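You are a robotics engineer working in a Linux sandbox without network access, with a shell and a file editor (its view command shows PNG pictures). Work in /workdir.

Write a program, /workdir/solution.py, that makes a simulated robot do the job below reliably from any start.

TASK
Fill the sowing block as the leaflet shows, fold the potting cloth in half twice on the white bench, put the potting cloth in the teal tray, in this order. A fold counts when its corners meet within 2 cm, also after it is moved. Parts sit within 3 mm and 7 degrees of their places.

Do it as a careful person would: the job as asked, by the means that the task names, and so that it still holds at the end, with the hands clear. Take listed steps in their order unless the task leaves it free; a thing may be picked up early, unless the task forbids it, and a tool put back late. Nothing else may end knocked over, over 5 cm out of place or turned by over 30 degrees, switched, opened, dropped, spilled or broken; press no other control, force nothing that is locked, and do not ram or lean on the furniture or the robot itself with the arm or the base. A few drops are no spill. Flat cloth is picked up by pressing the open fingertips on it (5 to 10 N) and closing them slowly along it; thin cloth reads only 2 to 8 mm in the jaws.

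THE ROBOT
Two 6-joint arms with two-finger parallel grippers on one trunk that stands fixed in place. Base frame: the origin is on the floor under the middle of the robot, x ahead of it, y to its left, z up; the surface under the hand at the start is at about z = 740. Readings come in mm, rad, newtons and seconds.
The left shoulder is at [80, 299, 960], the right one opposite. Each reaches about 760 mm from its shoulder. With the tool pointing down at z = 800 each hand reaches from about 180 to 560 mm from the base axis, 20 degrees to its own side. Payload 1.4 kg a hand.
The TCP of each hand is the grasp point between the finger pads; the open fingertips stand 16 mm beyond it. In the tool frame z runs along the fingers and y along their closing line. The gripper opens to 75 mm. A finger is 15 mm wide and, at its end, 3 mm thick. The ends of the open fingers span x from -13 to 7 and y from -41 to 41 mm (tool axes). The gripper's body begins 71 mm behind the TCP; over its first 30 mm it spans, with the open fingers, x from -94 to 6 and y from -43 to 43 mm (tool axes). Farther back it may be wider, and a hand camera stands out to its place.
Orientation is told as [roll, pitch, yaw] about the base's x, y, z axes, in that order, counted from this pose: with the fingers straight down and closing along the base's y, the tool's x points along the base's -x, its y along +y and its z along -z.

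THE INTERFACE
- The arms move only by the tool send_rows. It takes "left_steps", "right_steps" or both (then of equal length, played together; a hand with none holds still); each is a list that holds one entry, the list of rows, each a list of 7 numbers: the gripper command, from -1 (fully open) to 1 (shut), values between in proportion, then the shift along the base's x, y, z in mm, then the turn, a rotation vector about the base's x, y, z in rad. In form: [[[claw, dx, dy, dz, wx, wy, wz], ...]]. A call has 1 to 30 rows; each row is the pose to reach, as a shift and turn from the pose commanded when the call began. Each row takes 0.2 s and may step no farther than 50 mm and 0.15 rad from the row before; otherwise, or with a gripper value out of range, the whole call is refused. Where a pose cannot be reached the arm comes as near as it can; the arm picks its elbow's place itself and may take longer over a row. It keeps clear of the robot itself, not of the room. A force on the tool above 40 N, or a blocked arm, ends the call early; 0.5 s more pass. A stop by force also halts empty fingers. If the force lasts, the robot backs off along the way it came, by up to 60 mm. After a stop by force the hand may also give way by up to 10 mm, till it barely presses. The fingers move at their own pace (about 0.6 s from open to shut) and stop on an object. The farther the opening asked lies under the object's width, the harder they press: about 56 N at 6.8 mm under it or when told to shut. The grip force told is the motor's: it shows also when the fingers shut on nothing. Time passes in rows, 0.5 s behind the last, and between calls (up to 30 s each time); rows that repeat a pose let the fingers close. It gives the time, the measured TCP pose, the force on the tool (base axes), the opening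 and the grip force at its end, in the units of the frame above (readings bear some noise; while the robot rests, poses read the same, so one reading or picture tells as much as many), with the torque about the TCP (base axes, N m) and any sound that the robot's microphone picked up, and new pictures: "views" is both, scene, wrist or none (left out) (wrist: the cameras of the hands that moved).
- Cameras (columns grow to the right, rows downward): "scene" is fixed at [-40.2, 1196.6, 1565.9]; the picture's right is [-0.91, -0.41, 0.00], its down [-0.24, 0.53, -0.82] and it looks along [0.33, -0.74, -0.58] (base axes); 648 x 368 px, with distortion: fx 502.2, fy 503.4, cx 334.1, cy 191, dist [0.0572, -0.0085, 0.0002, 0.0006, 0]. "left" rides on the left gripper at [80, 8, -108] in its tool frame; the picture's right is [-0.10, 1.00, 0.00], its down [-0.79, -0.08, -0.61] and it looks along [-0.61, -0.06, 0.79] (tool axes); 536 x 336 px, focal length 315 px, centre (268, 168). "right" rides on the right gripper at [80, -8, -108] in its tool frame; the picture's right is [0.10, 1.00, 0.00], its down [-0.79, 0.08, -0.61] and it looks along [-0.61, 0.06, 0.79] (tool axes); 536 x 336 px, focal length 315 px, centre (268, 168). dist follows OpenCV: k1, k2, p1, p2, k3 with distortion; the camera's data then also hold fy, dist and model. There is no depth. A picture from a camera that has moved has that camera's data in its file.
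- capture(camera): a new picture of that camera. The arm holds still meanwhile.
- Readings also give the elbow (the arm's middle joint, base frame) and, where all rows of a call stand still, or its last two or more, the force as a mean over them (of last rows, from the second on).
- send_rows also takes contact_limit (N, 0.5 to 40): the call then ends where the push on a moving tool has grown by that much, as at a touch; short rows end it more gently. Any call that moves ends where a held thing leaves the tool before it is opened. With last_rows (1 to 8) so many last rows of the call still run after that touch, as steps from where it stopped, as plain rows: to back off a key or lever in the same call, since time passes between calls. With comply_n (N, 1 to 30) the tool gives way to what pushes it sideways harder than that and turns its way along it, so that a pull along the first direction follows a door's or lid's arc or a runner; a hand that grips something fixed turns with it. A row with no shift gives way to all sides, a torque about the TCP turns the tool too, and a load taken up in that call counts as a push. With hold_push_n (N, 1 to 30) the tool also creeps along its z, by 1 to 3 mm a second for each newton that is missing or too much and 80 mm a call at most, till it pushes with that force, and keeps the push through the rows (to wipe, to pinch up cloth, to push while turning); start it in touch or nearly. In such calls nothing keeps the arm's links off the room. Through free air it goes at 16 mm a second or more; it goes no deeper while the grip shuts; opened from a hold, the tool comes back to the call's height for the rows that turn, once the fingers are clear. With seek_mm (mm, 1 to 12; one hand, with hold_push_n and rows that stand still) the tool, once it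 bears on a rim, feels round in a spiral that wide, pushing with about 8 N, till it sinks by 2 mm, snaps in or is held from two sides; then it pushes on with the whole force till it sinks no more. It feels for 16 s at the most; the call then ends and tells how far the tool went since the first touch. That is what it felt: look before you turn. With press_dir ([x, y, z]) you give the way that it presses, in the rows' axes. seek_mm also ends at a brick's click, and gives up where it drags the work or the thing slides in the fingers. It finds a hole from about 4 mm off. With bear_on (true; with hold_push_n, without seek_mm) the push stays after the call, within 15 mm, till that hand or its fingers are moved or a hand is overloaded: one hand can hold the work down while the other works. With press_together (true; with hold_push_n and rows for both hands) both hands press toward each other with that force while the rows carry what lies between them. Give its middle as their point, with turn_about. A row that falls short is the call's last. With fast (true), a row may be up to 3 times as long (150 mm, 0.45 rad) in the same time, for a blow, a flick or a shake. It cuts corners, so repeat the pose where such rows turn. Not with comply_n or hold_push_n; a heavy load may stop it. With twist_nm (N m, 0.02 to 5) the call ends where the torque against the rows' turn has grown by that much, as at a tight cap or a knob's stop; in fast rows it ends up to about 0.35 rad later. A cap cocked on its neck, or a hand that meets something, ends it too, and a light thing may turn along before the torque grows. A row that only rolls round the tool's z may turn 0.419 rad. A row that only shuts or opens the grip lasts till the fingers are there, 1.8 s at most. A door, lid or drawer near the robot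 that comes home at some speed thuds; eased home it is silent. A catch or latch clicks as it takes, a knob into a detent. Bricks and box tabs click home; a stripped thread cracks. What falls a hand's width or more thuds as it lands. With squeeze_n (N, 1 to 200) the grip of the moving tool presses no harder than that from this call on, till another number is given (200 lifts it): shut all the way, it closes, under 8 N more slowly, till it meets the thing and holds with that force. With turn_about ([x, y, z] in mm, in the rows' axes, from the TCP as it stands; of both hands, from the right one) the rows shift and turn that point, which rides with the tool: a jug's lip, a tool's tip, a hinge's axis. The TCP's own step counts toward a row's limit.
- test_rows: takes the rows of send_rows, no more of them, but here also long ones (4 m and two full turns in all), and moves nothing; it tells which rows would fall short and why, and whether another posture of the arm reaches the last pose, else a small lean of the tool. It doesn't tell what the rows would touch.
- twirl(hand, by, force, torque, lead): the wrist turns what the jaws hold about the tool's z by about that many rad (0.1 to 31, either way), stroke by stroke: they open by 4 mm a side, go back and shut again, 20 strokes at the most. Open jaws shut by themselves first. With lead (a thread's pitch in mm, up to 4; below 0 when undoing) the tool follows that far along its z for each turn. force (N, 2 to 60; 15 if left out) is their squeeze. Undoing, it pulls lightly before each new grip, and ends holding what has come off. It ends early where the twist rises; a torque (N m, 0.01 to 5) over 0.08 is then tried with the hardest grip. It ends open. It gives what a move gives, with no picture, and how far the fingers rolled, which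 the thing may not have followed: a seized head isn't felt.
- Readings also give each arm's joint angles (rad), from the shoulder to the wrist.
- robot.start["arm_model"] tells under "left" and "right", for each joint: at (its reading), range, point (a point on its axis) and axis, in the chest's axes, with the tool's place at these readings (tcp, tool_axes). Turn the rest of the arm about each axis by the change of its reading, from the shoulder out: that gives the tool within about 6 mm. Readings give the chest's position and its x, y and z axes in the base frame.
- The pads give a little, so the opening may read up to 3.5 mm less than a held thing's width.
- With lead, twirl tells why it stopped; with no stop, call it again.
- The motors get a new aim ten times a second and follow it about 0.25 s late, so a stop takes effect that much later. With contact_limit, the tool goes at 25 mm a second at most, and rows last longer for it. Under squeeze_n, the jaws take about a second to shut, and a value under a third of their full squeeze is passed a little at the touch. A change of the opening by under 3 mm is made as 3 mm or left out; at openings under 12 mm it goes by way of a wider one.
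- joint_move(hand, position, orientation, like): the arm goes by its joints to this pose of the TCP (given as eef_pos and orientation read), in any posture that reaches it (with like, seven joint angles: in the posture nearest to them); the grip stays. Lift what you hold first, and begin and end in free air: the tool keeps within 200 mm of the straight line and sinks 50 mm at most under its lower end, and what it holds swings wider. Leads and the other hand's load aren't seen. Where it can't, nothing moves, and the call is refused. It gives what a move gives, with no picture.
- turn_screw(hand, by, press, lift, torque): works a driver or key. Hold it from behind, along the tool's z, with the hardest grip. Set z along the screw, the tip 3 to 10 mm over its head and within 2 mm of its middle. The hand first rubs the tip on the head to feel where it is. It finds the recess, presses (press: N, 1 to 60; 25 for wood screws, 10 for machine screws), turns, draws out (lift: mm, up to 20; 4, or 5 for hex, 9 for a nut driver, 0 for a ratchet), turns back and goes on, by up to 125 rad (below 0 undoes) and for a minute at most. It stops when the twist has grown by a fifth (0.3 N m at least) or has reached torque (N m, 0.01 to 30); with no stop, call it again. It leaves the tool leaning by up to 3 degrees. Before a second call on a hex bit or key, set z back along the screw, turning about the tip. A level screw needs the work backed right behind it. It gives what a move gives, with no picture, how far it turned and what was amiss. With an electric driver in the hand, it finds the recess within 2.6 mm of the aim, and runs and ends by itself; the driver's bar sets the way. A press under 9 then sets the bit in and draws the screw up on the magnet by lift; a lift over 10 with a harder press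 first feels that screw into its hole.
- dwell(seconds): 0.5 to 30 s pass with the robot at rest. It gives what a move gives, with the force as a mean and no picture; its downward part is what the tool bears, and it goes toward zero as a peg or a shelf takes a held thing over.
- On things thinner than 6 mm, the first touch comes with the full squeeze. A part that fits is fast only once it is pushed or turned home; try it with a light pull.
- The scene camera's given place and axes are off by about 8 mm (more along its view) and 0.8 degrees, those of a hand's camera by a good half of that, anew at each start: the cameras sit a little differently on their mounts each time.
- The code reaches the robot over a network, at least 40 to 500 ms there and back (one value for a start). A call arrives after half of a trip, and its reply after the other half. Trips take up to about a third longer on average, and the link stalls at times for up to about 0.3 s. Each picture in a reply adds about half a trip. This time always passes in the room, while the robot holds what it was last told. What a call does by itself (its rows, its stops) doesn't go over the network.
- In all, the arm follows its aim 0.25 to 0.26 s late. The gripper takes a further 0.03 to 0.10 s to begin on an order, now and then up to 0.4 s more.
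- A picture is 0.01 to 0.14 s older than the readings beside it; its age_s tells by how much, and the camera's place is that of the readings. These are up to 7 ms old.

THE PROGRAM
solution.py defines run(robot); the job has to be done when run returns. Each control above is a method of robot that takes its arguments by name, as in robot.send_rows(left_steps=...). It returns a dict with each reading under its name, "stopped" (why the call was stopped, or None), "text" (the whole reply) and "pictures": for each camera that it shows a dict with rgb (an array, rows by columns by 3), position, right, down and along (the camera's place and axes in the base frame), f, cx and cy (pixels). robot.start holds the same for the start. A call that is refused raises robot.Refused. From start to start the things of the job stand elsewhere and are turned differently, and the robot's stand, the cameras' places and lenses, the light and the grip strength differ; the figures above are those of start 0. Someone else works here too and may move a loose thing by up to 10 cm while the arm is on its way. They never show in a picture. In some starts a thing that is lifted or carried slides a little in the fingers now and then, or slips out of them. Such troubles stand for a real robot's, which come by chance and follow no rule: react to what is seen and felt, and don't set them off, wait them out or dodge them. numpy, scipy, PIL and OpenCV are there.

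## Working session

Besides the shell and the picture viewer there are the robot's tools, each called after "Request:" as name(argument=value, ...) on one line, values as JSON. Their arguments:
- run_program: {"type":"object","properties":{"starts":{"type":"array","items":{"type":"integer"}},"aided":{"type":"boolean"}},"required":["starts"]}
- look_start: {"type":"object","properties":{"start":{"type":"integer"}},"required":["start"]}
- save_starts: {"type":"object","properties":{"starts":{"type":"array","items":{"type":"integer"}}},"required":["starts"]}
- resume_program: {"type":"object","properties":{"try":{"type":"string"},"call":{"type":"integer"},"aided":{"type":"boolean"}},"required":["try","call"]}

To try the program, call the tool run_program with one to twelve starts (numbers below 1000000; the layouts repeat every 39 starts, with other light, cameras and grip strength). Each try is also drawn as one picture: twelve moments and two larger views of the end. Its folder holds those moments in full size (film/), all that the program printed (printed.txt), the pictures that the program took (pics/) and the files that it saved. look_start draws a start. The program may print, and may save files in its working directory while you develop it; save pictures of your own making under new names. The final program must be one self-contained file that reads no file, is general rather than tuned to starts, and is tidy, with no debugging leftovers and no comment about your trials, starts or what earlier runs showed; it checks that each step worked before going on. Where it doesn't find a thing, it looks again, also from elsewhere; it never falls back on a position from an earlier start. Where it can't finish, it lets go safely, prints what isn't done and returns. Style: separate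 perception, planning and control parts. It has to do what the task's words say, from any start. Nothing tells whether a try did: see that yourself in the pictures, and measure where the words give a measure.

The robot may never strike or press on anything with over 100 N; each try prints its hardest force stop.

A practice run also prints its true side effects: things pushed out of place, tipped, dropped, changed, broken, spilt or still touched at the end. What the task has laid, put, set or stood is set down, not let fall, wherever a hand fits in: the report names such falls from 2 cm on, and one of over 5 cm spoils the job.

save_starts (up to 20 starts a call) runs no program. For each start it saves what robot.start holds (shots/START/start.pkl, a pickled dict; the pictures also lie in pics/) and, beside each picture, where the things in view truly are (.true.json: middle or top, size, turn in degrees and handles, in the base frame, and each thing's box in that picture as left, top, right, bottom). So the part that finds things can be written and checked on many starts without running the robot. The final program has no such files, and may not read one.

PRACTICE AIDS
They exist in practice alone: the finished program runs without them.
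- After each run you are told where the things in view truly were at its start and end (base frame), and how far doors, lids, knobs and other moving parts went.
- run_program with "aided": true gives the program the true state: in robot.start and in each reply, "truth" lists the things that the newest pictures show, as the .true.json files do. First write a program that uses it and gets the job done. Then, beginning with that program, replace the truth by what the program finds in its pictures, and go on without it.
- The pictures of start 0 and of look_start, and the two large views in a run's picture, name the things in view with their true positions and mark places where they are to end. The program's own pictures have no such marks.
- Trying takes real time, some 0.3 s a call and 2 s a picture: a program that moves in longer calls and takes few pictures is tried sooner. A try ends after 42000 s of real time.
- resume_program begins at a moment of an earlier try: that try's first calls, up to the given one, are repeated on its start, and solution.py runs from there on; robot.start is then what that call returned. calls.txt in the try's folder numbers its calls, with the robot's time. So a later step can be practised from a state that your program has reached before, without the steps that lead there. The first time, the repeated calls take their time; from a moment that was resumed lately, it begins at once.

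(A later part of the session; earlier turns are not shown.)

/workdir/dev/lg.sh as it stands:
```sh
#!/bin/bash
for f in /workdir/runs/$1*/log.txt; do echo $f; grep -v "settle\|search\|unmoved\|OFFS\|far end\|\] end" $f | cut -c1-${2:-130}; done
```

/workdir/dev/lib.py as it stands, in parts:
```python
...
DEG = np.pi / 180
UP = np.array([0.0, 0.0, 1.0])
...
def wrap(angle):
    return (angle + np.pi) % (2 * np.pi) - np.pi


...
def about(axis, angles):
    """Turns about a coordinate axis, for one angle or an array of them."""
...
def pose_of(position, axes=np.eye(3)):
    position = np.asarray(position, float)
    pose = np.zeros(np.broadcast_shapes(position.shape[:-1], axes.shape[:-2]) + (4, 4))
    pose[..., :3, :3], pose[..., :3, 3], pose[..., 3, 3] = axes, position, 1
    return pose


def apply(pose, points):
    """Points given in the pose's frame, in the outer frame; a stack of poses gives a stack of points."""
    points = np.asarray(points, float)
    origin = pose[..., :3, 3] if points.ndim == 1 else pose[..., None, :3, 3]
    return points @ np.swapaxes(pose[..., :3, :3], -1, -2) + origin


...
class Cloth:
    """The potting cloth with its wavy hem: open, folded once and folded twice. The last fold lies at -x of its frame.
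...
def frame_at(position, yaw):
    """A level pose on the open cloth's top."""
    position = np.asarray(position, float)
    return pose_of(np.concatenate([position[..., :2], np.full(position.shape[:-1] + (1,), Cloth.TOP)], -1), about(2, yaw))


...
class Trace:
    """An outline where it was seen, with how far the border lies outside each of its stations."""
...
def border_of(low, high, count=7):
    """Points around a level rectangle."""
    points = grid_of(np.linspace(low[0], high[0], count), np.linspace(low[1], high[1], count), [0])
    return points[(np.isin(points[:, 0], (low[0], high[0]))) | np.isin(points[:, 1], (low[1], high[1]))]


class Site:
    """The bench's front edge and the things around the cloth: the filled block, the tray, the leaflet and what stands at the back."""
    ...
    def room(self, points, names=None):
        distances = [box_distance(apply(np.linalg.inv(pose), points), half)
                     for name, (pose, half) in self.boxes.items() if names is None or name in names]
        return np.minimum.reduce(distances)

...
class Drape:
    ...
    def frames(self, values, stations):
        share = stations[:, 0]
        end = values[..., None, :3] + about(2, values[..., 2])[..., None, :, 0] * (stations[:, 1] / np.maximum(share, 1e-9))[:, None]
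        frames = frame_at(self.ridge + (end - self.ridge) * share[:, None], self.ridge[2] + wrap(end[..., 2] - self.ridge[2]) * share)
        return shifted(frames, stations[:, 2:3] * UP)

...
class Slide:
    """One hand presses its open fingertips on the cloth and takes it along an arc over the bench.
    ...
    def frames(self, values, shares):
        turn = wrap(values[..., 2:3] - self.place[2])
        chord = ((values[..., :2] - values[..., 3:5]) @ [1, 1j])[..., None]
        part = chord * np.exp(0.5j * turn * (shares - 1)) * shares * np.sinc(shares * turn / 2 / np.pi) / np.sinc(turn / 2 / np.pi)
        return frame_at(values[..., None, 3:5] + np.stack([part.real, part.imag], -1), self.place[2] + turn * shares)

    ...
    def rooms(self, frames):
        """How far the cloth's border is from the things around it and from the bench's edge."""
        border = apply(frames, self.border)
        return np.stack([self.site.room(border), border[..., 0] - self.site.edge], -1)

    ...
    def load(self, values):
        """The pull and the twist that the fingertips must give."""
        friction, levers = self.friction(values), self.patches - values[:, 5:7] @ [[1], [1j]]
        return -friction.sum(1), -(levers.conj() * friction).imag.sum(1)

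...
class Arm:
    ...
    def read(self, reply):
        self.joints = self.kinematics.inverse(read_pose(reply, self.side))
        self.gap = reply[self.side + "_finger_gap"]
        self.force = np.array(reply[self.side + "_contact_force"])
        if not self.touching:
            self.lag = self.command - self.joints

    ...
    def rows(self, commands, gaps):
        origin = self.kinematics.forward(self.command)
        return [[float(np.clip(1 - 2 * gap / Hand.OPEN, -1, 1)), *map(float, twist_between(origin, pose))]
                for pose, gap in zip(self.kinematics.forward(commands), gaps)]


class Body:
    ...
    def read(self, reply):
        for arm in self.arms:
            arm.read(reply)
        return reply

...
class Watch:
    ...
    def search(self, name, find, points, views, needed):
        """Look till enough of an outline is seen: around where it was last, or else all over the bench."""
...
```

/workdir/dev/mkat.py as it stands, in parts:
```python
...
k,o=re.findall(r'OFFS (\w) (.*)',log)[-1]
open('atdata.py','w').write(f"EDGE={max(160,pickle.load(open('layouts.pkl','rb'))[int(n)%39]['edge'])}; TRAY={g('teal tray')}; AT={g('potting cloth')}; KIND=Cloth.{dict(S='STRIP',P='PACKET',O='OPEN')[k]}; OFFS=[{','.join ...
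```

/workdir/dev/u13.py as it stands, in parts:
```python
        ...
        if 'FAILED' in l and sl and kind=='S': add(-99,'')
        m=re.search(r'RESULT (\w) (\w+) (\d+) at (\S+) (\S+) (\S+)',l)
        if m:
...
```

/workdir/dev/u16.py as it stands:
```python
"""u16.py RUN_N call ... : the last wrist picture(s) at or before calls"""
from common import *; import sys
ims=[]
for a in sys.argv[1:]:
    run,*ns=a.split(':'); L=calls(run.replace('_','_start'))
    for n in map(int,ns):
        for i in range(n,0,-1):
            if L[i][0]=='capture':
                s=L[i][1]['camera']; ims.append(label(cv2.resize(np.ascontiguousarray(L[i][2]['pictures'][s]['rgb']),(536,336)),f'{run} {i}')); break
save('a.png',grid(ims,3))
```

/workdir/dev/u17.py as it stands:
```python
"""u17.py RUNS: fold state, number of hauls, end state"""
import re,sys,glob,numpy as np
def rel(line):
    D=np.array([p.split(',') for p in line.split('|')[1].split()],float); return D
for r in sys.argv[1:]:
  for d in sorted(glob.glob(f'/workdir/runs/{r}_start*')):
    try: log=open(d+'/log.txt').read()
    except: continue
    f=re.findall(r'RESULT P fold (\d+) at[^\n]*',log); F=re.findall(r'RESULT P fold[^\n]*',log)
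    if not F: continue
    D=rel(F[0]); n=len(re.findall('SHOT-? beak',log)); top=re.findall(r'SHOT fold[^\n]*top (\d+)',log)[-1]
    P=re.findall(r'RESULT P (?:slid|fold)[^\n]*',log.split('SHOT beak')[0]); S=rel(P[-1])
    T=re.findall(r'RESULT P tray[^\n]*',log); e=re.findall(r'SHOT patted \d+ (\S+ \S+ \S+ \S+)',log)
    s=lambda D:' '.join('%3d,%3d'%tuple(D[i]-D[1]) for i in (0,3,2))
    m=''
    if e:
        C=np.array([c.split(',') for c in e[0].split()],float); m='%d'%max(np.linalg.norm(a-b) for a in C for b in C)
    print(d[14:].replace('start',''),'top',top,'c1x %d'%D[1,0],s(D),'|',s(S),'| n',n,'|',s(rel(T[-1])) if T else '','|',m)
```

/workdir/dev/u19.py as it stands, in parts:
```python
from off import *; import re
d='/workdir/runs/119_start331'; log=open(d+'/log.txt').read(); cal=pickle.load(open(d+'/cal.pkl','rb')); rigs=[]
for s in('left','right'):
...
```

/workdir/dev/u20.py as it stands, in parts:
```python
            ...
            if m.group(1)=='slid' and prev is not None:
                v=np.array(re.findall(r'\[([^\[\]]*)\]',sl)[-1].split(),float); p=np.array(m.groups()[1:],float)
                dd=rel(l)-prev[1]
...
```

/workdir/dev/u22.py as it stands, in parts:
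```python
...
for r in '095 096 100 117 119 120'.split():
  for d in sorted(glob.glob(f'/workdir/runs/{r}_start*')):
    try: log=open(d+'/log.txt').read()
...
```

Request:
run_program(starts=[349,350,351,352,353,354,355,356,357,358,359,381], aided=true)

```text
start 349: the program ran to its end; ended at 1025 s after 634 calls; force stops 0; side effects: none; picture: runs/129_start349/film.png
truly, at the start (base frame, mm): sowing block middle [576.0, 251.0, 754.0], turned -100.0 degrees; red seed tube middle [450.0, 265.0, 769.0], turned 115.0 degrees; yellow seed tube middle [321.0, 118.0, 769.0], turned -106.0 degrees; blue seed tube middle [338.0, 189.0, 769.0], turned -131.0 degrees; green seed tube middle [401.0, 112.0, 769.0], turned 33.0 degrees; purple seed tube middle [263.0, 215.0, 769.0], turned -99.0 degrees; soil tamper middle [563.0, 439.0, 775.0], turned 41.0 degrees; dust blower middle [442.0, 178.0, 782.0], turned 168.0 degrees; leaf brush middle [391.0, 241.0, 781.0], turned 97.0 degrees; dropper bottle middle [444.0, 347.0, 780.0], turned -24.0 degrees; seedling dibber middle [355.0, 326.0, 784.0], turned 140.0 degrees; potting cloth middle [446.0, -93.0, 741.0], its own corners [[258.0, 62.0, 742.0], [282.0, -261.0, 741.0], [625.0, -242.0, 741.0], [601.0, 81.0, 741.0]], 100% lying open; white bench top [548.0, -50.0, 740.0], turned -90.0 degrees; sowing leaflet middle [782.0, 250.0, 873.0], turned -90.0 degrees
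truly, at the end (base frame, mm): sowing block middle [576.0, 251.0, 754.0], turned -100.0 degrees; red seed tube middle [625.0, 347.0, 779.0], turned 144.0 degrees; green seed tube middle [598.0, 196.0, 779.0], turned 51.0 degrees; purple seed tube middle [589.0, 145.0, 779.0], turned -42.0 degrees; potting cloth middle [515.0, -424.0, 749.0], its own corners [[406.0, -394.0, 759.0], [413.0, -398.0, 745.0], [410.0, -393.0, 747.0], [409.0, -389.0, 758.0]], 27% lying open; white bench top [548.0, -50.0, 740.0], turned -90.0 degrees; teal tray top [513.0, -425.0, 744.0], turned -58.0 degrees; teal tray middle [513.0, -425.0, 752.0], turned -58.0 degrees
Done: the block is filled, and the cloth lies in the tray, folded twice.

start 350: the program ran to its end; ended at 1078 s after 611 calls; force stops 0; side effects: none; picture: runs/129_start350/film.png
truly, at the start (base frame, mm): sowing block middle [637.0, 417.0, 754.0], turned -99.0 degrees; red seed tube middle [459.0, 276.0, 769.0], turned -59.0 degrees; yellow seed tube middle [335.0, 236.0, 769.0], turned -31.0 degrees; blue seed tube middle [480.0, 399.0, 769.0], turned 23.0 degrees; green seed tube middle [419.0, 175.0, 769.0], turned 8.0 degrees; purple seed tube middle [473.0, 458.0, 769.0], turned 39.0 degrees; soil tamper middle [399.0, 267.0, 775.0], turned -106.0 degrees; dust blower middle [390.0, 547.0, 782.0], turned -163.0 degrees; leaf brush middle [562.0, 173.0, 781.0], turned -5.0 degrees; dropper bottle middle [334.0, 450.0, 780.0], turned 123.0 degrees; seedling dibber middle [323.0, 158.0, 784.0], turned -140.0 degrees; potting cloth middle [488.0, -31.0, 741.0], its own corners [[305.0, 130.0, 742.0], [319.0, -194.0, 741.0], [662.0, -185.0, 741.0], [648.0, 139.0, 741.0]],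 100% lying open; white bench top [598.0, 0.0, 740.0], turned -90.0 degrees; teal tray top [565.0, -406.0, 744.0], turned -94.0 degrees
truly, at the end (base frame, mm): sowing block middle [637.0, 417.0, 754.0], turned -99.0 degrees; red seed tube middle [681.0, 514.0, 779.0], turned 13.0 degrees; yellow seed tube middle [675.0, 464.0, 779.0], turned 7.0 degrees; blue seed tube middle [666.0, 413.0, 779.0], turned 21.0 degrees; green seed tube middle [658.0, 362.0, 779.0], turned 23.0 degrees; purple seed tube middle [651.0, 311.0, 779.0], turned 10.0 degrees; soil tamper middle [622.0, 522.0, 785.0], turned -99.0 degrees; dust blower middle [615.0, 473.0, 792.0], turned 177.0 degrees; leaf brush middle [607.0, 422.0, 791.0], turned 72.0 degrees; dropper bottle middle [600.0, 372.0, 790.0], turned 141.0 degrees; seedling dibber middle [590.0, 321.0, 794.0], turned -109.0 degrees; potting cloth middle [557.0, -401.0, 749.0], its own corners [[481.0, -319.0, 761.0], [487.0, -321.0, 745.0], [487.0, -316.0, 747.0], [489.0, -315.0, 757.0]], 27% lying open; white bench top [598.0, 0.0, 740.0], turned -90.0 degrees; teal tray top [565.0, -406.0, 744.0], turned -94.0 degrees; teal tray middle [565.0, -406.0, 752.0], turned -94.0 degrees
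Done: the block is filled, and the cloth lies in the tray, folded twice.

start 351: the program ran to its end; ended at 993 s after 580 calls; force stops 0; side effects: none; picture: runs/129_start351/film.png
truly, at the start (base frame, mm): sowing block middle [530.0, 283.0, 754.0], turned -99.0 degrees; red seed tube middle [191.0, 462.0, 769.0], turned -167.0 degrees; yellow seed tube middle [397.0, 317.0, 769.0], turned -154.0 degrees; blue seed tube middle [355.0, 449.0, 769.0], turned -170.0 degrees; green seed tube middle [283.0, 448.0, 769.0], turned 57.0 degrees; purple seed tube middle [215.0, 168.0, 769.0], turned -139.0 degrees; soil tamper middle [362.0, 390.0, 775.0], turned -76.0 degrees; dust blower middle [307.0, 318.0, 782.0], turned -17.0 degrees; leaf brush middle [243.0, 263.0, 781.0], turned 118.0 degrees; dropper bottle middle [183.0, 348.0, 780.0], turned -24.0 degrees; seedling dibber middle [330.0, 560.0, 784.0], turned -169.0 degrees; potting cloth middle [420.0, -24.0, 741.0], its own corners [[226.0, 123.0, 742.0], [262.0, -198.0, 741.0], [603.0, -166.0, 741.0], [563.0, 148.0, 756.0]], 100% lying open; white bench top [498.0, 0.0, 740.0], turned -90.0 degrees; teal tray top [461.0, -373.0, 744.0], turned -58.0 degrees; sowing leaflet middle [726.0, 281.0, 873.0], turned -92.0 degrees
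truly, at the end (base frame, mm): sowing block middle [530.0, 283.0, 754.0], turned -99.0 degrees; red seed tube middle [577.0, 380.0, 779.0], turned -99.0 degrees; yellow seed tube middle [568.0, 329.0, 779.0], turned -103.0 degrees; blue seed tube middle [561.0, 279.0, 779.0], turned 131.0 degrees; green seed tube middle [553.0, 228.0, 779.0], turned -5.0 degrees; purple seed tube middle [545.0, 178.0, 779.0], turned -3.0 degrees; soil tamper middle [517.0, 390.0, 785.0], turned -72.0 degrees; dust blower middle [509.0, 339.0, 792.0], turned -26.0 degrees; leaf brush middle [502.0, 287.0, 791.0], turned -101.0 degrees; dropper bottle middle [492.0, 238.0, 790.0], turned -114.0 degrees; seedling dibber middle [485.0, 187.0, 794.0], turned 132.0 degrees; potting cloth middle [419.0, -114.0, 745.0], its own corners [[274.0, -14.0, 741.0], [581.0, -94.0, 741.0], [583.0, -92.0, 743.0], [277.0, -20.0, 743.0]], 45% lying open; white bench top [498.0, 0.0, 740.0], turned -90.0 degrees; teal tray top [461.0, -373.0, 744.0], turned -58.0 degrees; teal tray middle [461.0, -373.0, 752.0], turned -58.0 degrees
Stopped: the cloth lies crumpled. Not done: fold it in half again; put the cloth in the teal tray.

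start 352: the program ran to its end; ended at 1365 s after 661 calls; force stops 0; side effects: none; picture: runs/129_start352/film.png
truly, at the start (base frame, mm): sowing block middle [525.0, 223.0, 754.0], turned -90.0 degrees; red seed tube middle [415.0, 220.0, 769.0], turned -65.0 degrees; yellow seed tube middle [254.0, 227.0, 769.0], turned -5.0 degrees; blue seed tube middle [231.0, 294.0, 769.0], turned 167.0 degrees; green seed tube middle [429.0, 382.0, 769.0], turned -169.0 degrees; purple seed tube middle [333.0, 245.0, 769.0], turned -13.0 degrees; soil tamper middle [321.0, 419.0, 775.0], turned 12.0 degrees; dust blower middle [385.0, 315.0, 782.0], turned -13.0 degrees; leaf brush middle [545.0, 436.0, 781.0], turned 126.0 degrees; dropper bottle middle [351.0, 147.0, 780.0], turned 141.0 degrees; seedling dibber middle [301.0, 297.0, 784.0], turned -159.0 degrees; potting cloth middle [402.0, -83.0, 741.0], its own corners [[241.0, 99.0, 742.0], [214.0, -223.0, 741.0], [556.0, -257.0, 741.0], [582.0, 65.0, 741.0]], 100% lying open; white bench top [548.0, -50.0, 740.0], turned -90.0 degrees; teal tray top [492.0, -460.0, 744.0], turned -71.0 degrees
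truly, at the end (base frame, mm): sowing block middle [525.0, 223.0, 754.0], turned -90.0 degrees; red seed tube middle [554.0, 324.0, 779.0], turned -60.0 degrees; yellow seed tube middle [556.0, 274.0, 779.0], turned 122.0 degrees; blue seed tube middle [556.0, 222.0, 779.0], turned 80.0 degrees; green seed tube middle [557.0, 171.0, 779.0], turned 114.0 degrees; purple seed tube middle [557.0, 120.0, 779.0], turned -12.0 degrees; soil tamper middle [495.0, 325.0, 785.0], turned 2.0 degrees; dust blower middle [496.0, 273.0, 792.0], turned -19.0 degrees; leaf brush middle [496.0, 222.0, 791.0], turned 40.0 degrees; dropper bottle middle [496.0, 171.0, 790.0], turned 81.0 degrees; seedling dibber middle [495.0, 121.0, 794.0], turned 140.0 degrees; potting cloth middle [500.0, -463.0, 749.0], its own corners [[401.0, -409.0, 759.0], [408.0, -412.0, 745.0], [405.0, -409.0, 747.0], [407.0, -403.0, 758.0]], 27% lying open; white bench top [548.0, -50.0, 740.0], turned -90.0 degrees; teal tray top [492.0, -460.0, 744.0], turned -71.0 degrees; teal tray middle [492.0, -460.0, 752.0], turned -71.0 degrees
Done: the block is filled, and the cloth lies in the tray, folded twice.

start 353: the program ran to its end; ended at 1262 s after 674 calls; force stops 0; side effects: none; picture: runs/129_start353/film.png
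truly, at the start (base frame, mm): sowing block middle [602.0, 335.0, 754.0], turned -88.0 degrees; red seed tube middle [461.0, 261.0, 769.0], turned 18.0 degrees; yellow seed tube middle [381.0, 247.0, 769.0], turned -112.0 degrees; blue seed tube middle [480.0, 395.0, 769.0], turned -179.0 degrees; green seed tube middle [518.0, 515.0, 769.0], turned -113.0 degrees; purple seed tube middle [424.0, 319.0, 769.0], turned -180.0 degrees; soil tamper middle [424.0, 428.0, 775.0], turned -5.0 degrees; dust blower middle [399.0, 518.0, 782.0], turned 89.0 degrees; leaf brush middle [368.0, 426.0, 781.0], turned -34.0 degrees; dropper bottle middle [464.0, 210.0, 780.0], turned 21.0 degrees; seedling dibber middle [325.0, 114.0, 784.0], turned -52.0 degrees; potting cloth middle [538.0, 19.0, 741.0], its own corners [[355.0, 180.0, 742.0], [369.0, -144.0, 741.0], [712.0, -135.0, 741.0], [698.0, 189.0, 741.0]], 100% lying open; white bench top [648.0, 50.0, 740.0], turned -90.0 degrees; teal tray top [562.0, -343.0, 744.0], turned -69.0 degrees
truly, at the end (base frame, mm): sowing block middle [602.0, 335.0, 754.0], turned -88.0 degrees; red seed tube middle [630.0, 438.0, 779.0], turned 97.0 degrees; yellow seed tube middle [632.0, 387.0, 779.0], turned -103.0 degrees; blue seed tube middle [634.0, 336.0, 779.0], turned -179.0 degrees; green seed tube middle [634.0, 285.0, 779.0], turned -130.0 degrees; purple seed tube middle [635.0, 233.0, 779.0], turned 170.0 degrees; soil tamper middle [568.0, 436.0, 785.0], turned 10.0 degrees; dust blower middle [571.0, 385.0, 792.0], turned 65.0 degrees; leaf brush middle [572.0, 333.0, 791.0], turned 17.0 degrees; dropper bottle middle [575.0, 283.0, 790.0], turned 92.0 degrees; seedling dibber middle [575.0, 232.0, 794.0],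 turned -25.0 degrees; potting cloth middle [563.0, -348.0, 749.0], its own corners [[461.0, -296.0, 758.0], [468.0, -302.0, 745.0], [465.0, -299.0, 747.0], [472.0, -292.0, 757.0]], 26% lying open; white bench top [648.0, 50.0, 740.0], turned -90.0 degrees; teal tray top [562.0, -343.0, 744.0], turned -69.0 degrees; teal tray middle [562.0, -343.0, 752.0], turned -69.0 degrees
Done: the block is filled, and the cloth lies in the tray, folded twice.

start 354: the program ran to its end; ended at 1054 s after 626 calls; force stops 0; side effects: none; picture: runs/129_start354/film.png
truly, at the start (base frame, mm): sowing block middle [620.0, 237.0, 754.0], turned -78.0 degrees; red seed tube middle [362.0, 106.0, 769.0], turned 5.0 degrees; yellow seed tube middle [404.0, 225.0, 769.0], turned 6.0 degrees; blue seed tube middle [446.0, 348.0, 769.0], turned -156.0 degrees; green seed tube middle [444.0, 278.0, 769.0], turned -95.0 degrees; purple seed tube middle [445.0, 454.0, 769.0], turned -73.0 degrees; soil tamper middle [346.0, 217.0, 775.0], turned -75.0 degrees; dust blower middle [454.0, 172.0, 782.0], turned -94.0 degrees; leaf brush middle [466.0, 86.0, 781.0], turned 8.0 degrees; dropper bottle middle [316.0, 311.0, 780.0], turned -7.0 degrees; seedling dibber middle [342.0, 430.0, 784.0], turned 23.0 degrees; potting cloth middle [522.0, -131.0, 741.0], its own corners [[336.0, 26.0, 742.0], [357.0, -297.0, 741.0], [699.0, -281.0, 741.0], [679.0, 42.0, 741.0]], 100% lying open; white bench top [598.0, -100.0, 740.0], turned -90.0 degrees; teal tray top [581.0, -505.0, 744.0], turned -109.0 degrees; black point tile middle [301.0, 806.0, 766.0], turned -90.0 degrees
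truly, at the end (base frame, mm): sowing block middle [620.0, 237.0, 754.0], turned -78.0 degrees; yellow seed tube middle [640.0, 294.0, 779.0], turned 28.0 degrees; blue seed tube middle [650.0, 243.0, 779.0], turned -158.0 degrees; green seed tube middle [659.0, 194.0, 779.0], turned -92.0 degrees; purple seed tube middle [670.0, 143.0, 779.0], turned -119.0 degrees; dust blower middle [581.0, 280.0, 792.0], turned -77.0 degrees; leaf brush middle [591.0, 231.0, 791.0], turned -23.0 degrees; dropper bottle middle [600.0, 181.0, 790.0], turned -102.0 degrees; seedling dibber middle [611.0, 131.0, 794.0], turned -28.0 degrees; potting cloth middle [581.0, -500.0, 749.0], its own corners [[530.0, -402.0, 759.0], [534.0, -405.0, 745.0], [532.0, -401.0, 747.0], [534.0, -398.0, 755.0]], 27% lying open; white bench top [598.0, -100.0, 740.0], turned -90.0 degrees; teal tray top [581.0, -505.0, 744.0], turned -109.0 degrees; black point tile middle [301.0, 806.0, 766.0], turned -90.0 degrees; teal tray middle [581.0, -505.0, 752.0], turned -109.0 degrees; green pound tile middle [301.0, 867.0, 766.0], turned -96.0 degrees
Done: the block is filled, and the cloth lies in the tray, folded twice.

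start 355: the program ran to its end; ended at 1178 s after 732 calls; force stops 0; side effects: none; picture: runs/129_start355/film.png
truly, at the start (base frame, mm): sowing block middle [640.0, 317.0, 754.0], turned 103.0 degrees; red seed tube middle [322.0, 334.0, 769.0], turned -155.0 degrees; yellow seed tube middle [511.0, 337.0, 769.0], turned -98.0 degrees; blue seed tube middle [417.0, 260.0, 769.0], turned -171.0 degrees; green seed tube middle [488.0, 155.0, 769.0], turned 128.0 degrees; purple seed tube middle [367.0, 372.0, 769.0], turned -169.0 degrees; soil tamper middle [490.0, 445.0, 775.0], turned -178.0 degrees; dust blower middle [432.0, 391.0, 782.0], turned -17.0 degrees; leaf brush middle [383.0, 324.0, 781.0], turned 15.0 degrees; dropper bottle middle [510.0, 256.0, 780.0], turned -64.0 degrees; seedling dibber middle [381.0, 465.0, 784.0], turned -51.0 degrees; potting cloth middle [552.0, -37.0, 741.0], its own corners [[358.0, 109.0, 742.0], [396.0, -212.0, 741.0], [737.0, -177.0, 741.0], [699.0, 144.0, 741.0]], 100% lying open; white bench top [648.0, 0.0, 740.0], turned -90.0 degrees; teal tray top [618.0, -393.0, 744.0], turned -75.0 degrees
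truly, at the end (base frame, mm): sowing block middle [640.0, 317.0, 754.0], turned 103.0 degrees; red seed tube middle [634.0, 210.0, 779.0], turned 109.0 degrees; yellow seed tube middle [623.0, 260.0, 779.0], turned -117.0 degrees; blue seed tube middle [611.0, 309.0, 779.0], turned -145.0 degrees; green seed tube middle [600.0, 359.0, 779.0], turned 153.0 degrees; purple seed tube middle [589.0, 409.0, 779.0], turned 110.0 degrees; soil tamper middle [692.0, 224.0, 785.0], turned 167.0 degrees; dust blower middle [679.0, 273.0, 792.0], turned -4.0 degrees; leaf brush middle [669.0, 323.0, 791.0], turned 13.0 degrees; dropper bottle middle [657.0, 373.0, 790.0], turned -51.0 degrees; seedling dibber middle [646.0, 423.0, 794.0], turned -66.0 degrees; potting cloth middle [619.0, -393.0, 749.0], its own corners [[520.0, -338.0, 758.0], [527.0, -342.0, 745.0], [524.0, -337.0, 747.0], [528.0, -334.0, 757.0]], 26% lying open; white bench top [648.0, 0.0, 740.0], turned -90.0 degrees; teal tray top [618.0, -393.0, 744.0], turned -75.0 degrees; teal tray middle [618.0, -393.0, 752.0], turned -75.0 degrees
Done: the block is filled, and the cloth lies in the tray, folded twice.

start 356: the program ran to its end; ended at 1044 s after 635 calls; force stops 0; side effects: none; picture: runs/129_start356/film.png
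truly, at the start (base frame, mm): sowing block middle [552.0, 247.0, 754.0], turned -92.0 degrees; red seed tube middle [434.0, 128.0, 769.0], turned 61.0 degrees; yellow seed tube middle [655.0, 185.0, 769.0], turned 112.0 degrees; blue seed tube middle [374.0, 401.0, 769.0], turned 175.0 degrees; green seed tube middle [414.0, 239.0, 769.0], turned 2.0 degrees; purple seed tube middle [431.0, 354.0, 769.0], turned 33.0 degrees; soil tamper middle [368.0, 122.0, 775.0], turned 123.0 degrees; dust blower middle [323.0, 227.0, 782.0], turned -148.0 degrees; leaf brush middle [313.0, 382.0, 781.0], turned 122.0 degrees; dropper bottle middle [304.0, 125.0, 780.0], turned -137.0 degrees; seedling dibber middle [524.0, 418.0, 784.0], turned -65.0 degrees; potting cloth middle [533.0, -92.0, 741.0], its own corners [[353.0, 71.0, 742.0], [362.0, -252.0, 741.0], [705.0, -248.0, 741.0], [695.0, 75.0, 741.0]], 100% lying open; white bench top [598.0, -50.0, 740.0], turned -90.0 degrees; teal tray top [561.0, -403.0, 744.0], turned -100.0 degrees
truly, at the end (base frame, mm): sowing block middle [552.0, 247.0, 754.0], turned -92.0 degrees; blue seed tube middle [583.0, 245.0, 779.0], turned 152.0 degrees; green seed tube middle [581.0, 195.0, 779.0], turned 0.0 degrees; purple seed tube middle [578.0, 144.0, 779.0], turned 8.0 degrees; leaf brush middle [522.0, 248.0, 791.0], turned 15.0 degrees; dropper bottle middle [521.0, 196.0, 790.0], turned -24.0 degrees; seedling dibber middle [517.0, 146.0, 794.0], turned -137.0 degrees; potting cloth middle [549.0, -403.0, 749.0], its own corners [[470.0, -326.0, 758.0], [474.0, -330.0, 745.0], [470.0, -326.0, 747.0], [473.0, -325.0, 757.0]], 27% lying open; white bench top [598.0, -50.0, 740.0], turned -90.0 degrees; teal tray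 top [561.0, -403.0, 744.0], turned -100.0 degrees; teal tray middle [561.0, -403.0, 752.0], turned -100.0 degrees; black point tile middle [301.0, 856.0, 766.0], turned -90.0 degrees
Done: the block is filled, and the cloth lies in the tray, folded twice.

start 357: the program ran to its end; ended at 1105 s after 641 calls; force stops 0; side effects: none; picture: runs/129_start357/film.png
truly, at the start (base frame, mm): sowing block middle [507.0, 291.0, 754.0], turned 82.0 degrees; red seed tube middle [374.0, 280.0, 769.0], turned -150.0 degrees; yellow seed tube middle [202.0, 419.0, 769.0], turned -90.0 degrees; blue seed tube middle [238.0, 252.0, 769.0], turned 122.0 degrees; green seed tube middle [447.0, 540.0, 769.0], turned 35.0 degrees; purple seed tube middle [292.0, 488.0, 769.0], turned -60.0 degrees; soil tamper middle [458.0, 467.0, 775.0], turned 24.0 degrees; dust blower middle [205.0, 484.0, 782.0], turned 3.0 degrees; leaf brush middle [390.0, 346.0, 781.0], turned -120.0 degrees; dropper bottle middle [319.0, 289.0, 780.0], turned 119.0 degrees; seedling dibber middle [331.0, 183.0, 784.0], turned -120.0 degrees; potting cloth middle [368.0, -44.0, 741.0], its own corners [[191.0, 123.0, 742.0], [193.0, -200.0, 741.0], [536.0, -204.0, 741.0], [534.0, 119.0, 741.0]], 100% lying open; white bench top [498.0, 0.0, 740.0], turned -90.0 degrees
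truly, at the end (base frame, mm): sowing block middle [507.0, 291.0, 754.0], turned 82.0 degrees; red seed tube middle [464.0, 194.0, 779.0], turned 159.0 degrees; purple seed tube middle [492.0, 396.0, 779.0], turned -87.0 degrees; dropper bottle middle [545.0, 337.0, 790.0], turned 96.0 degrees; seedling dibber middle [550.0, 387.0, 794.0], turned -87.0 degrees; potting cloth middle [459.0, -382.0, 750.0], its own corners [[404.0, -285.0, 758.0], [403.0, -291.0, 745.0], [401.0, -288.0, 747.0], [409.0, -285.0, 757.0]], 26% lying open; white bench top [498.0, 0.0, 740.0], turned -90.0 degrees; teal tray top [467.0, -382.0, 744.0], turned -116.0 degrees; teal tray middle [467.0, -382.0, 752.0], turned -116.0 degrees
Done: the block is filled, and the cloth lies in the tray, folded twice.

start 358: the program ran to its end; ended at 1169 s after 671 calls; force stops 0; side effects: none; picture: runs/129_start358/film.png
truly, at the start (base frame, mm): sowing block middle [617.0, 265.0, 754.0], turned -76.0 degrees; red seed tube middle [300.0, 316.0, 769.0], turned 81.0 degrees; yellow seed tube middle [475.0, 266.0, 769.0], turned 94.0 degrees; blue seed tube middle [442.0, 224.0, 769.0], turned -95.0 degrees; green seed tube middle [427.0, 299.0, 769.0], turned 68.0 degrees; purple seed tube middle [488.0, 97.0, 769.0], turned -180.0 degrees; soil tamper middle [314.0, 243.0, 775.0], turned -94.0 degrees; dust blower middle [444.0, 363.0, 782.0], turned 163.0 degrees; leaf brush middle [475.0, 55.0, 782.0], turned 112.0 degrees; dropper bottle middle [449.0, 424.0, 780.0], turned 45.0 degrees; seedling dibber middle [393.0, 209.0, 784.0], turned -109.0 degrees; potting cloth middle [532.0, -113.0, 741.0], its own corners [[361.0, 59.0, 742.0], [352.0, -264.0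, 741.0], [694.0, -278.0, 741.0], [701.0, 45.0, 741.0]], 100% lying open; white bench top [598.0, -100.0, 740.0], turned -90.0 degrees
truly, at the end (base frame, mm): sowing block middle [617.0, 265.0, 754.0], turned -76.0 degrees; red seed tube middle [621.0, 371.0, 779.0], turned 134.0 degrees; yellow seed tube middle [635.0, 323.0, 779.0], turned 101.0 degrees; blue seed tube middle [647.0, 273.0, 779.0], turned -136.0 degrees; green seed tube middle [660.0, 223.0, 779.0], turned 80.0 degrees; purple seed tube middle [672.0, 173.0, 779.0], turned -97.0 degrees; soil tamper middle [565.0, 357.0, 785.0], turned -15.0 degrees; dust blower middle [575.0, 308.0, 792.0], turned -144.0 degrees; potting cloth middle [415.0, -469.0, 749.0], its own corners [[330.0, -397.0, 759.0], [338.0, -399.0, 745.0], [336.0, -394.0, 747.0], [337.0, -390.0, 751.0]], 27% lying open; white bench top [598.0, -100.0, 740.0], turned -90.0 degrees; teal tray top [419.0, -476.0, 744.0], turned -95.0 degrees; teal tray middle [419.0, -476.0, 752.0], turned -95.0 degrees
Done: the block is filled, and the cloth lies in the tray, folded twice.

start 359: the program ran to its end; ended at 1041 s after 607 calls; force stops 0; side effects: none; picture: runs/129_start359/film.png
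truly, at the start (base frame, mm): sowing block middle [572.0, 481.0, 754.0], turned 84.0 degrees; red seed tube middle [485.0, 300.0, 769.0], turned 88.0 degrees; yellow seed tube middle [426.0, 532.0, 769.0], turned 159.0 degrees; blue seed tube middle [401.0, 412.0, 769.0], turned -118.0 degrees; green seed tube middle [307.0, 241.0, 769.0], turned -166.0 degrees; purple seed tube middle [451.0, 342.0, 769.0], turned 86.0 degrees; soil tamper middle [380.0, 591.0, 775.0], turned 0.0 degrees; dust blower middle [526.0, 246.0, 782.0], turned -178.0 degrees; leaf brush middle [453.0, 252.0, 781.0], turned 46.0 degrees; dropper bottle middle [335.0, 298.0, 780.0], turned 165.0 degrees; seedling dibber middle [417.0, 473.0, 784.0], turned 37.0 degrees; potting cloth middle [498.0, -3.0, 741.0], its own corners [[322.0, 165.0, 742.0], [323.0, -159.0, 741.0], [666.0, -164.0, 741.0], [665.0, 160.0, 741.0]], 100% lying open; white bench top [598.0, 50.0, 740.0], turned -90.0 degrees; teal tray top [540.0, -359.0, 744.0], turned -84.0 degrees
truly, at the end (base frame, mm): sowing block middle [572.0, 481.0, 754.0], turned 84.0 degrees; yellow seed tube middle [538.0, 434.0, 779.0], turned -177.0 degrees; blue seed tube middle [543.0, 484.0, 779.0], turned -95.0 degrees; green seed tube middle [547.0, 535.0, 779.0], turned -58.0 degrees; purple seed tube middle [552.0, 586.0, 779.0], turned 110.0 degrees; soil tamper middle [593.0, 376.0, 785.0], turned 16.0 degrees; dust blower middle [597.0, 428.0, 792.0], turned -157.0 degrees; leaf brush middle [601.0, 477.0, 791.0], turned 111.0 degrees; dropper bottle middle [607.0, 528.0, 790.0], turned -153.0 degrees; seedling dibber middle [611.0, 580.0, 794.0], turned 30.0 degrees; potting cloth middle [536.0, -363.0, 749.0], its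 own corners [[438.0, -304.0, 760.0], [445.0, -311.0, 745.0], [443.0, -305.0, 747.0], [449.0, -297.0, 758.0]], 27% lying open; teal tray top [540.0, -359.0, 744.0], turned -84.0 degrees; teal tray middle [540.0, -359.0, 752.0], turned -84.0 degrees
Done: the block is filled, and the cloth lies in the tray, folded twice.

start 381: the program ran to its end; ended at 803 s after 503 calls; force stops 0; side effects: none; picture: runs/129_start381/film.png
truly, at the start (base frame, mm): sowing block middle [552.0, 238.0, 754.0], turned -86.0 degrees; red seed tube middle [283.0, 139.0, 769.0], turned -175.0 degrees; yellow seed tube middle [307.0, 356.0, 769.0], turned -33.0 degrees; blue seed tube middle [349.0, 302.0, 769.0], turned -23.0 degrees; green seed tube middle [221.0, 277.0, 769.0], turned -140.0 degrees; purple seed tube middle [436.0, 447.0, 769.0], turned 103.0 degrees; soil tamper middle [375.0, 125.0, 775.0], turned -121.0 degrees; dust blower middle [440.0, 375.0, 782.0], turned -112.0 degrees; leaf brush middle [372.0, 508.0, 781.0], turned -68.0 degrees; dropper bottle middle [287.0, 218.0, 780.0], turned -93.0 degrees; seedling dibber middle [404.0, 199.0, 784.0], turned 92.0 degrees; potting cloth middle [474.0, -86.0, 741.0], its own corners [[271.0, 48.0, 742.0], [330.0, -271.0, 741.0], [667.0, -215.0, 741.0], [609.0, 104.0, 741.0]], 100% lying open; white bench top [548.0, -50.0, 740.0], turned -90.0 degrees; teal tray top [526.0, -365.0, 744.0], turned -91.0 degrees
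truly, at the end (base frame, mm): sowing block middle [552.0, 238.0, 754.0], turned -86.0 degrees; red seed tube middle [576.0, 342.0, 779.0], turned -75.0 degrees; yellow seed tube middle [578.0, 292.0, 779.0], turned -36.0 degrees; blue seed tube middle [583.0, 240.0, 779.0], turned -30.0 degrees; green seed tube middle [585.0, 188.0, 779.0], turned -73.0 degrees; purple seed tube middle [589.0, 138.0, 779.0], turned 64.0 degrees; soil tamper middle [516.0, 338.0, 785.0], turned -22.0 degrees; dust blower middle [520.0, 287.0, 792.0], turned -124.0 degrees; leaf brush middle [523.0, 237.0, 791.0], turned 170.0 degrees; dropper bottle middle [526.0, 184.0, 790.0], turned -108.0 degrees; seedling dibber middle [528.0, 134.0, 794.0], turned 88.0 degrees; potting cloth middle [470.0, -70.0, 741.0], its own corners [[274.0, 75.0, 742.0], [332.0, -242.0, 741.0], [652.0, -211.0, 741.0], [613.0, 109.0, 741.0]], 100% lying open; teal tray top [519.0, -348.0, 744.0], turned -94.0 degrees; teal tray middle [519.0, -348.0, 752.0], turned -94.0 degrees; black point tile middle [251.0, 856.0, 766.0], turned -90.0 degrees
Stopped: the cloth is caught at the tray. Not done: fold the cloth in half; fold it in half again; put the cloth in the teal tray.
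```

```bash
cd /workdir/dev; python3 u17.py 129; python3 u20.py 129 | head -4; ./lg.sh 129_start351 | grep -v "OFFS\|^ \|SHOT" | sed -n '/RESULT O start/,$p' | cut -c1-170; grep -h "TROUBLE\|SETBACK" ../runs/129_*/log.txt | cut -d']' -f2 | sort | uniq -c
```

```text
129_349 top 29 c1x 69   2,  5   7, -1   5,  2 |   1,  4   8, -1   5,  1 | n 1 |   5,  4  10,  0   6,  0 | 16
129_350 top 27 c1x 72   1, -1   4, -2   5,  2 |   2,  0   4, -2   4,  2 | n 1 |   1,  4   6, -1   5,  0 | 17
129_352 top 36 c1x 69   2,  3   7, -1   2,  2 |   1,  4   6, -1   2,  2 | n 1 |   2,  7   8,  0   3,  3 | 15
129_353 top 25 c1x 69   5,  5   8, -5   3,  3 |   5,  5   8, -6   2,  2 | n 1 |   3,  5   9, -6   4,  2 | 16
129_354 top 32 c1x 72  -2,  0   6,  1   4,  4 |  -2,  0   6,  1   4,  4 | n 1 |   0,  5   7,  3   3,  3 | 14
129_355 top 28 c1x 69   1,  5   5, -2   4,  2 |   3,  5   6, -3   5,  2 | n 1 |   4,  5   7, -3   6,  1 | 15
129_356 top 26 c1x 73   0,  2   4,  1   4,  4 |   1,  2   4,  1   4,  4 | n 1 |   3,  4   5,  2   4,  4 | 14
129_357 top 36 c1x 68   5, -4   9, -6   1,  2 |   4, -2   8, -5   1,  3 | n 1 |   6,  1   7, -4   2,  3 | 14
129_358 top 36 c1x 69   1,  4   8,  1   4,  3 |   1,  3   9,  1   5,  3 | n 1 |   1,  8   9,  1   5,  3 | 16
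129_359 top 31 c1x 64   4,  3   8, -7   4,  2 |   3,  3   9, -7   5,  1 | n 1 |   2,  6   8, -7   6,  2 | 19
11 [1. 1. 1. 2. 2.]
129_357 arm 1 from  381 -100   -6 ask  159  -11   73 lag   2 spot  10 -28 yaw  288 tilt   0  23 c0  -1,  2 c3  -1,  1
129_355 arm 1 from  407  -70   -1 ask  141  -62  106 lag  -1 spot -21  -4 yaw   24 tilt   0 -12 c0   2,  0 c3   1, -1
129_352 arm 1 from  329 -135  -11 ask   92  -70  116 lag   1 spot -36  -1 yaw    0 tilt   0   0 c0  -1,  1 c3  -1,  0
[473 765s] RESULT O start 0 at 415 -22 6 | -172,164 -170,-159 172,-163 165,153
[473 765s] drape 0.2 [307, -27, -1, 13, 12, 13, 12, 0, 0, 9, 5, 20, 20]
[487 796s]   pinch [2.6, 2.6]
[504 832s] RESULT S fold 9 at 377 -29 1 | 86,169 79,-155 82,-157 80,163
[504 832s] flip inf False
[504 832s] slide 1 0.1 [ 481. -133.   89.] [484. -24.   1.  40.   1.  22.   1.  21.]
[514 864s]   short [15.95  3.95 -0.  ]
[527 886s] RESULT S slid 9 at 483 -23 2 | 85,168 77,-156 79,-157 79,162
[527 886s] flip inf False
[527 886s] slide 0 0.4 [ 481. -133.   89.] [ 430. -106.   90.   -1.  125.  -80.    1.   10.]
[537 917s]   short [ 3.92 -8.43 -0.  ]
[578 987s] FAILED Traceback (most recent call last):
<run_path>.Failure: the cloth lies crumpled

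[580 993s] END
      1  TROUBLE the leaf brush does not go into its hole
      1  TROUBLE the red seed tube does not go into its hole
      3  TROUBLE the soil tamper does not go into its hole
      1  TROUBLE the soil tamper is not where it was
```

```bash
cd /workdir/dev && tail -32 ../runs/129_start351/log.txt | grep -v "^ \|settle" | cut -c1-170; python3 u16.py 129_351:526:544:547:550:556:565
```

```text
[527 886s] slide 0 0.4 [ 481. -133.   89.] [ 430. -106.   90.   -1.  125.  -80.    1.   10.]
[532 902s]   unmoved 0 13
[537 917s]   short [ 3.92 -8.43 -0.  ]
[551 945s]   search potting cloth (array([ 436.02, -111.78,   84.77]), np.float64(0.7), np.float64(7.7))
[560 959s]   search potting cloth (array([ 434.91, -108.81,   86.49]), np.float64(0.7), np.float64(6.7))
[569 972s]   search potting cloth (array([ 434.88, -109.94,   85.71]), np.float64(0.7), np.float64(7.3))
[578 987s]   search potting cloth (array([ 436.13, -113.68,   83.07]), np.float64(0.7), np.float64(8.0))
[578 987s] FAILED Traceback (most recent call last):
<run_path>.Failure: the cloth lies crumpled

[580 993s] END
```

View /workdir/view/a.png

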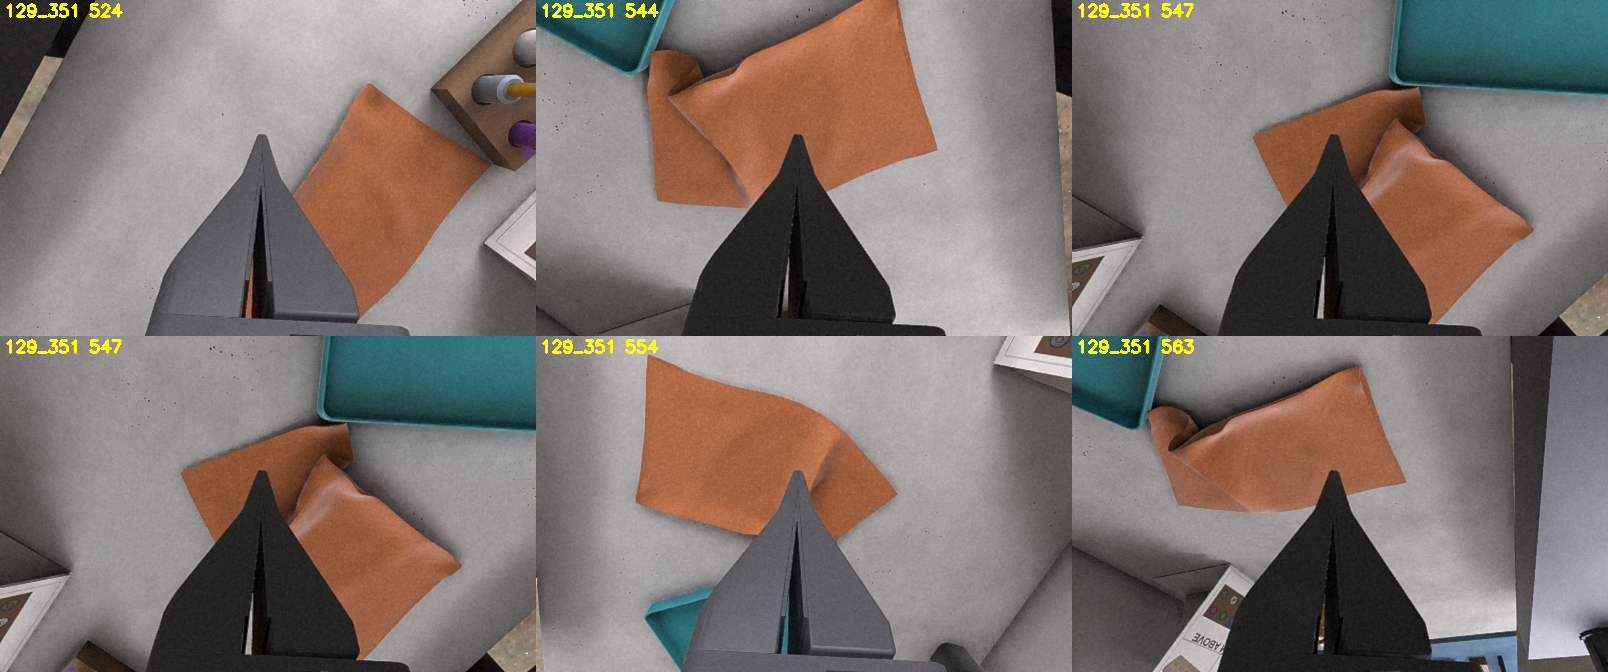

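```bash
cd /workdir/dev && cat > u23.py <<'E'
"""u23.py RUNS: room of strip slides, dense and with lag"""
from lib import *; import re,sys,glob,pickle
Ls=pickle.load(open('layouts.pkl','rb')); rows=[]
for r in sys.argv[1:]:
  for d in sorted(glob.glob(f'/workdir/runs/{r}_start*')):
    try: L=open(d+'/log.txt').read().split('\n'); cal=pickle.load(open(d+'/cal.pkl','rb'))
    except: continue
    n=int(d.split('start')[1]); kind=None; pend=None
    for l in L:
        m=re.search(r'search (teal tray|potting cloth) \(array\(\[(.*?)\]',l)
        if m:
            p=np.array(m.group(2).split(','),float)*[1,1,DEG]
            if m.group(1)[0]=='t': tray=p
            else:
                at=p
                if pend: rows.append((pend[0],pend[1]+' lag %3d'%((pend[2]-p[2])/DEG))); pend=None
        m=re.search(r'RESULT (\w)',l)
        if m: kind=m.group(1)
        if '] slide' in l and kind=='S':
            v=np.array(re.findall(r'\[([^\[\]]*)\]',l)[-1].split(),float)*[1,1,DEG,1,1,DEG,DEG,DEG]; v=np.r_[v[:3],at[:2],v[3:]]
            site=Site(Ls[n%39]['edge'],np.array(cal['block']),frame_at(tray,tray[2])@pose_of(-UP))
            s=Slide(site,None,Trace(Cloth.STRIP,frame_at(at,at[2]),np.zeros(20))); sh=np.linspace(0,1,60); F=s.frames(v,sh); b=border_of(-s.half,s.half,40)
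            spot=np.r_[v[5:7],0]; lagged=F@pose_of(spot,about(2,-.1*wrap(v[2]-at[2])*sh))@pose_of(-spot)
            R=[site.room(apply(f,b),(w,)).min() for w in('tray','block') for f in(F,lagged)]
            pend=(min(R),'%s L%-2d %s turn %3d spot %3d %4d coarse %3d | tray %3d %3d block %3d %3d'%(d[14:].replace('start',''),n%39,l.split('slide')[1][:6],(v[2]-at[2])/DEG,*v[5:7],s.rooms(s.frames(v,np.linspace(0,1,6)))[...,0].min(),*R),v[2])
rows.sort(); print(len(rows))
for r in rows[:24]: print(r[1])
print(np.percentile([int(r[1].split()[-1]) for r in rows if int(r[1].split('turn')[1].split()[0])>50],[0,10,25,50,75,90,100]))
E
python3 u23.py 117 119 120 129
```

```text
70
129_351 L0   0 0.4 turn  88 spot  -1  125 coarse   6 | tray  -7 -17 block   5   6 lag   5
129_356 L5   1 0.7 turn  89 spot -39  -60 coarse   4 | tray -10 -13 block  42  42 lag   7
119_333 L21  1 1.3 turn  92 spot -39  -24 coarse   0 | tray  -8 -11 block  96  96 lag  10
117_278 L5   1 0.9 turn  91 spot -39  -49 coarse   2 | tray  -8 -10 block  40  40 lag  14
119_329 L17  1 0.3 turn  88 spot -35  -47 coarse   8 | tray  -8  -9 block 123 123 lag   2
120_344 L32  1 0.7 turn  87 spot -39  -60 coarse   4 | tray  -6  -8 block 144 144 lag   3
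119_325 L13  1 1.0 turn  89 spot -27  -88 coarse   3 | tray  -8  -8 block 114 112 lag   1
117_288 L15  1 0.2 turn  92 spot -39  -18 coarse   9 | tray  -1  -8 block   9   9 lag  15
120_336 L24  1 0.5 turn  93 spot -39  -18 coarse   6 | tray   0  -7 block  25  25 lag  16
117_279 L6   1 1.2 turn  90 spot -39  -21 coarse   0 | tray  -3  -7 block  13  13 lag   8
129_352 L1   1 0.7 turn  87 spot -40  -20 coarse   4 | tray   3  -4 block  35  35 lag  14
129_357 L6   1 0.9 turn  91 spot -39  -18 coarse   3 | tray   0  -4 block  11  11 lag  11
117_287 L14  1 1.1 turn  90 spot -39  -39 coarse   1 | tray   0  -4 block  58  58 lag  10
117_301 L28  1 0.8 turn  93 spot -39  -18 coarse   3 | tray   3  -2 block  21  21 lag  15
119_314 L2   1 1.2 turn  89 spot -35  -56 coarse   0 | tray   0  -2 block 110 110 lag   2
117_274 L1   1 0.5 turn  88 spot -39  -35 coarse   5 | tray   5  -1 block  36  36 lag  13
129_359 L8   1 1.0 turn  89 spot -29  -72 coarse   1 | tray   0   0 block 247 247 lag   3
120_339 L27  1 0.4 turn  91 spot -39  -17 coarse   7 | tray   7   0 block  58  58 lag   8
120_343 L31  1 0.5 turn  89 spot -39  -38 coarse   5 | tray   5   1 block 128 128 lag   4
117_282 L9   1 0.3 turn  90 spot -39  -22 coarse   7 | tray   7   2 block  41  41 lag   9
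117_288 L15  1 0.8 turn   1 spot -38   87 coarse   3 | tray  39  39 block   2   2 lag   0
117_293 L20  1 0.7 turn  85 spot -30  -79 coarse   4 | tray   4   4 block  99  94 lag   1
120_338 L26  0 0.3 turn  91 spot  -2 -110 coarse   7 | tray   5   8 block 126 127 lag   2
119_320 L8   1 0.1 turn  84 spot -29  -89 coarse   9 | tray   7   7 block 233 233 lag   4
[ 0.  1.  2.  4. 11. 14. 16.]
```

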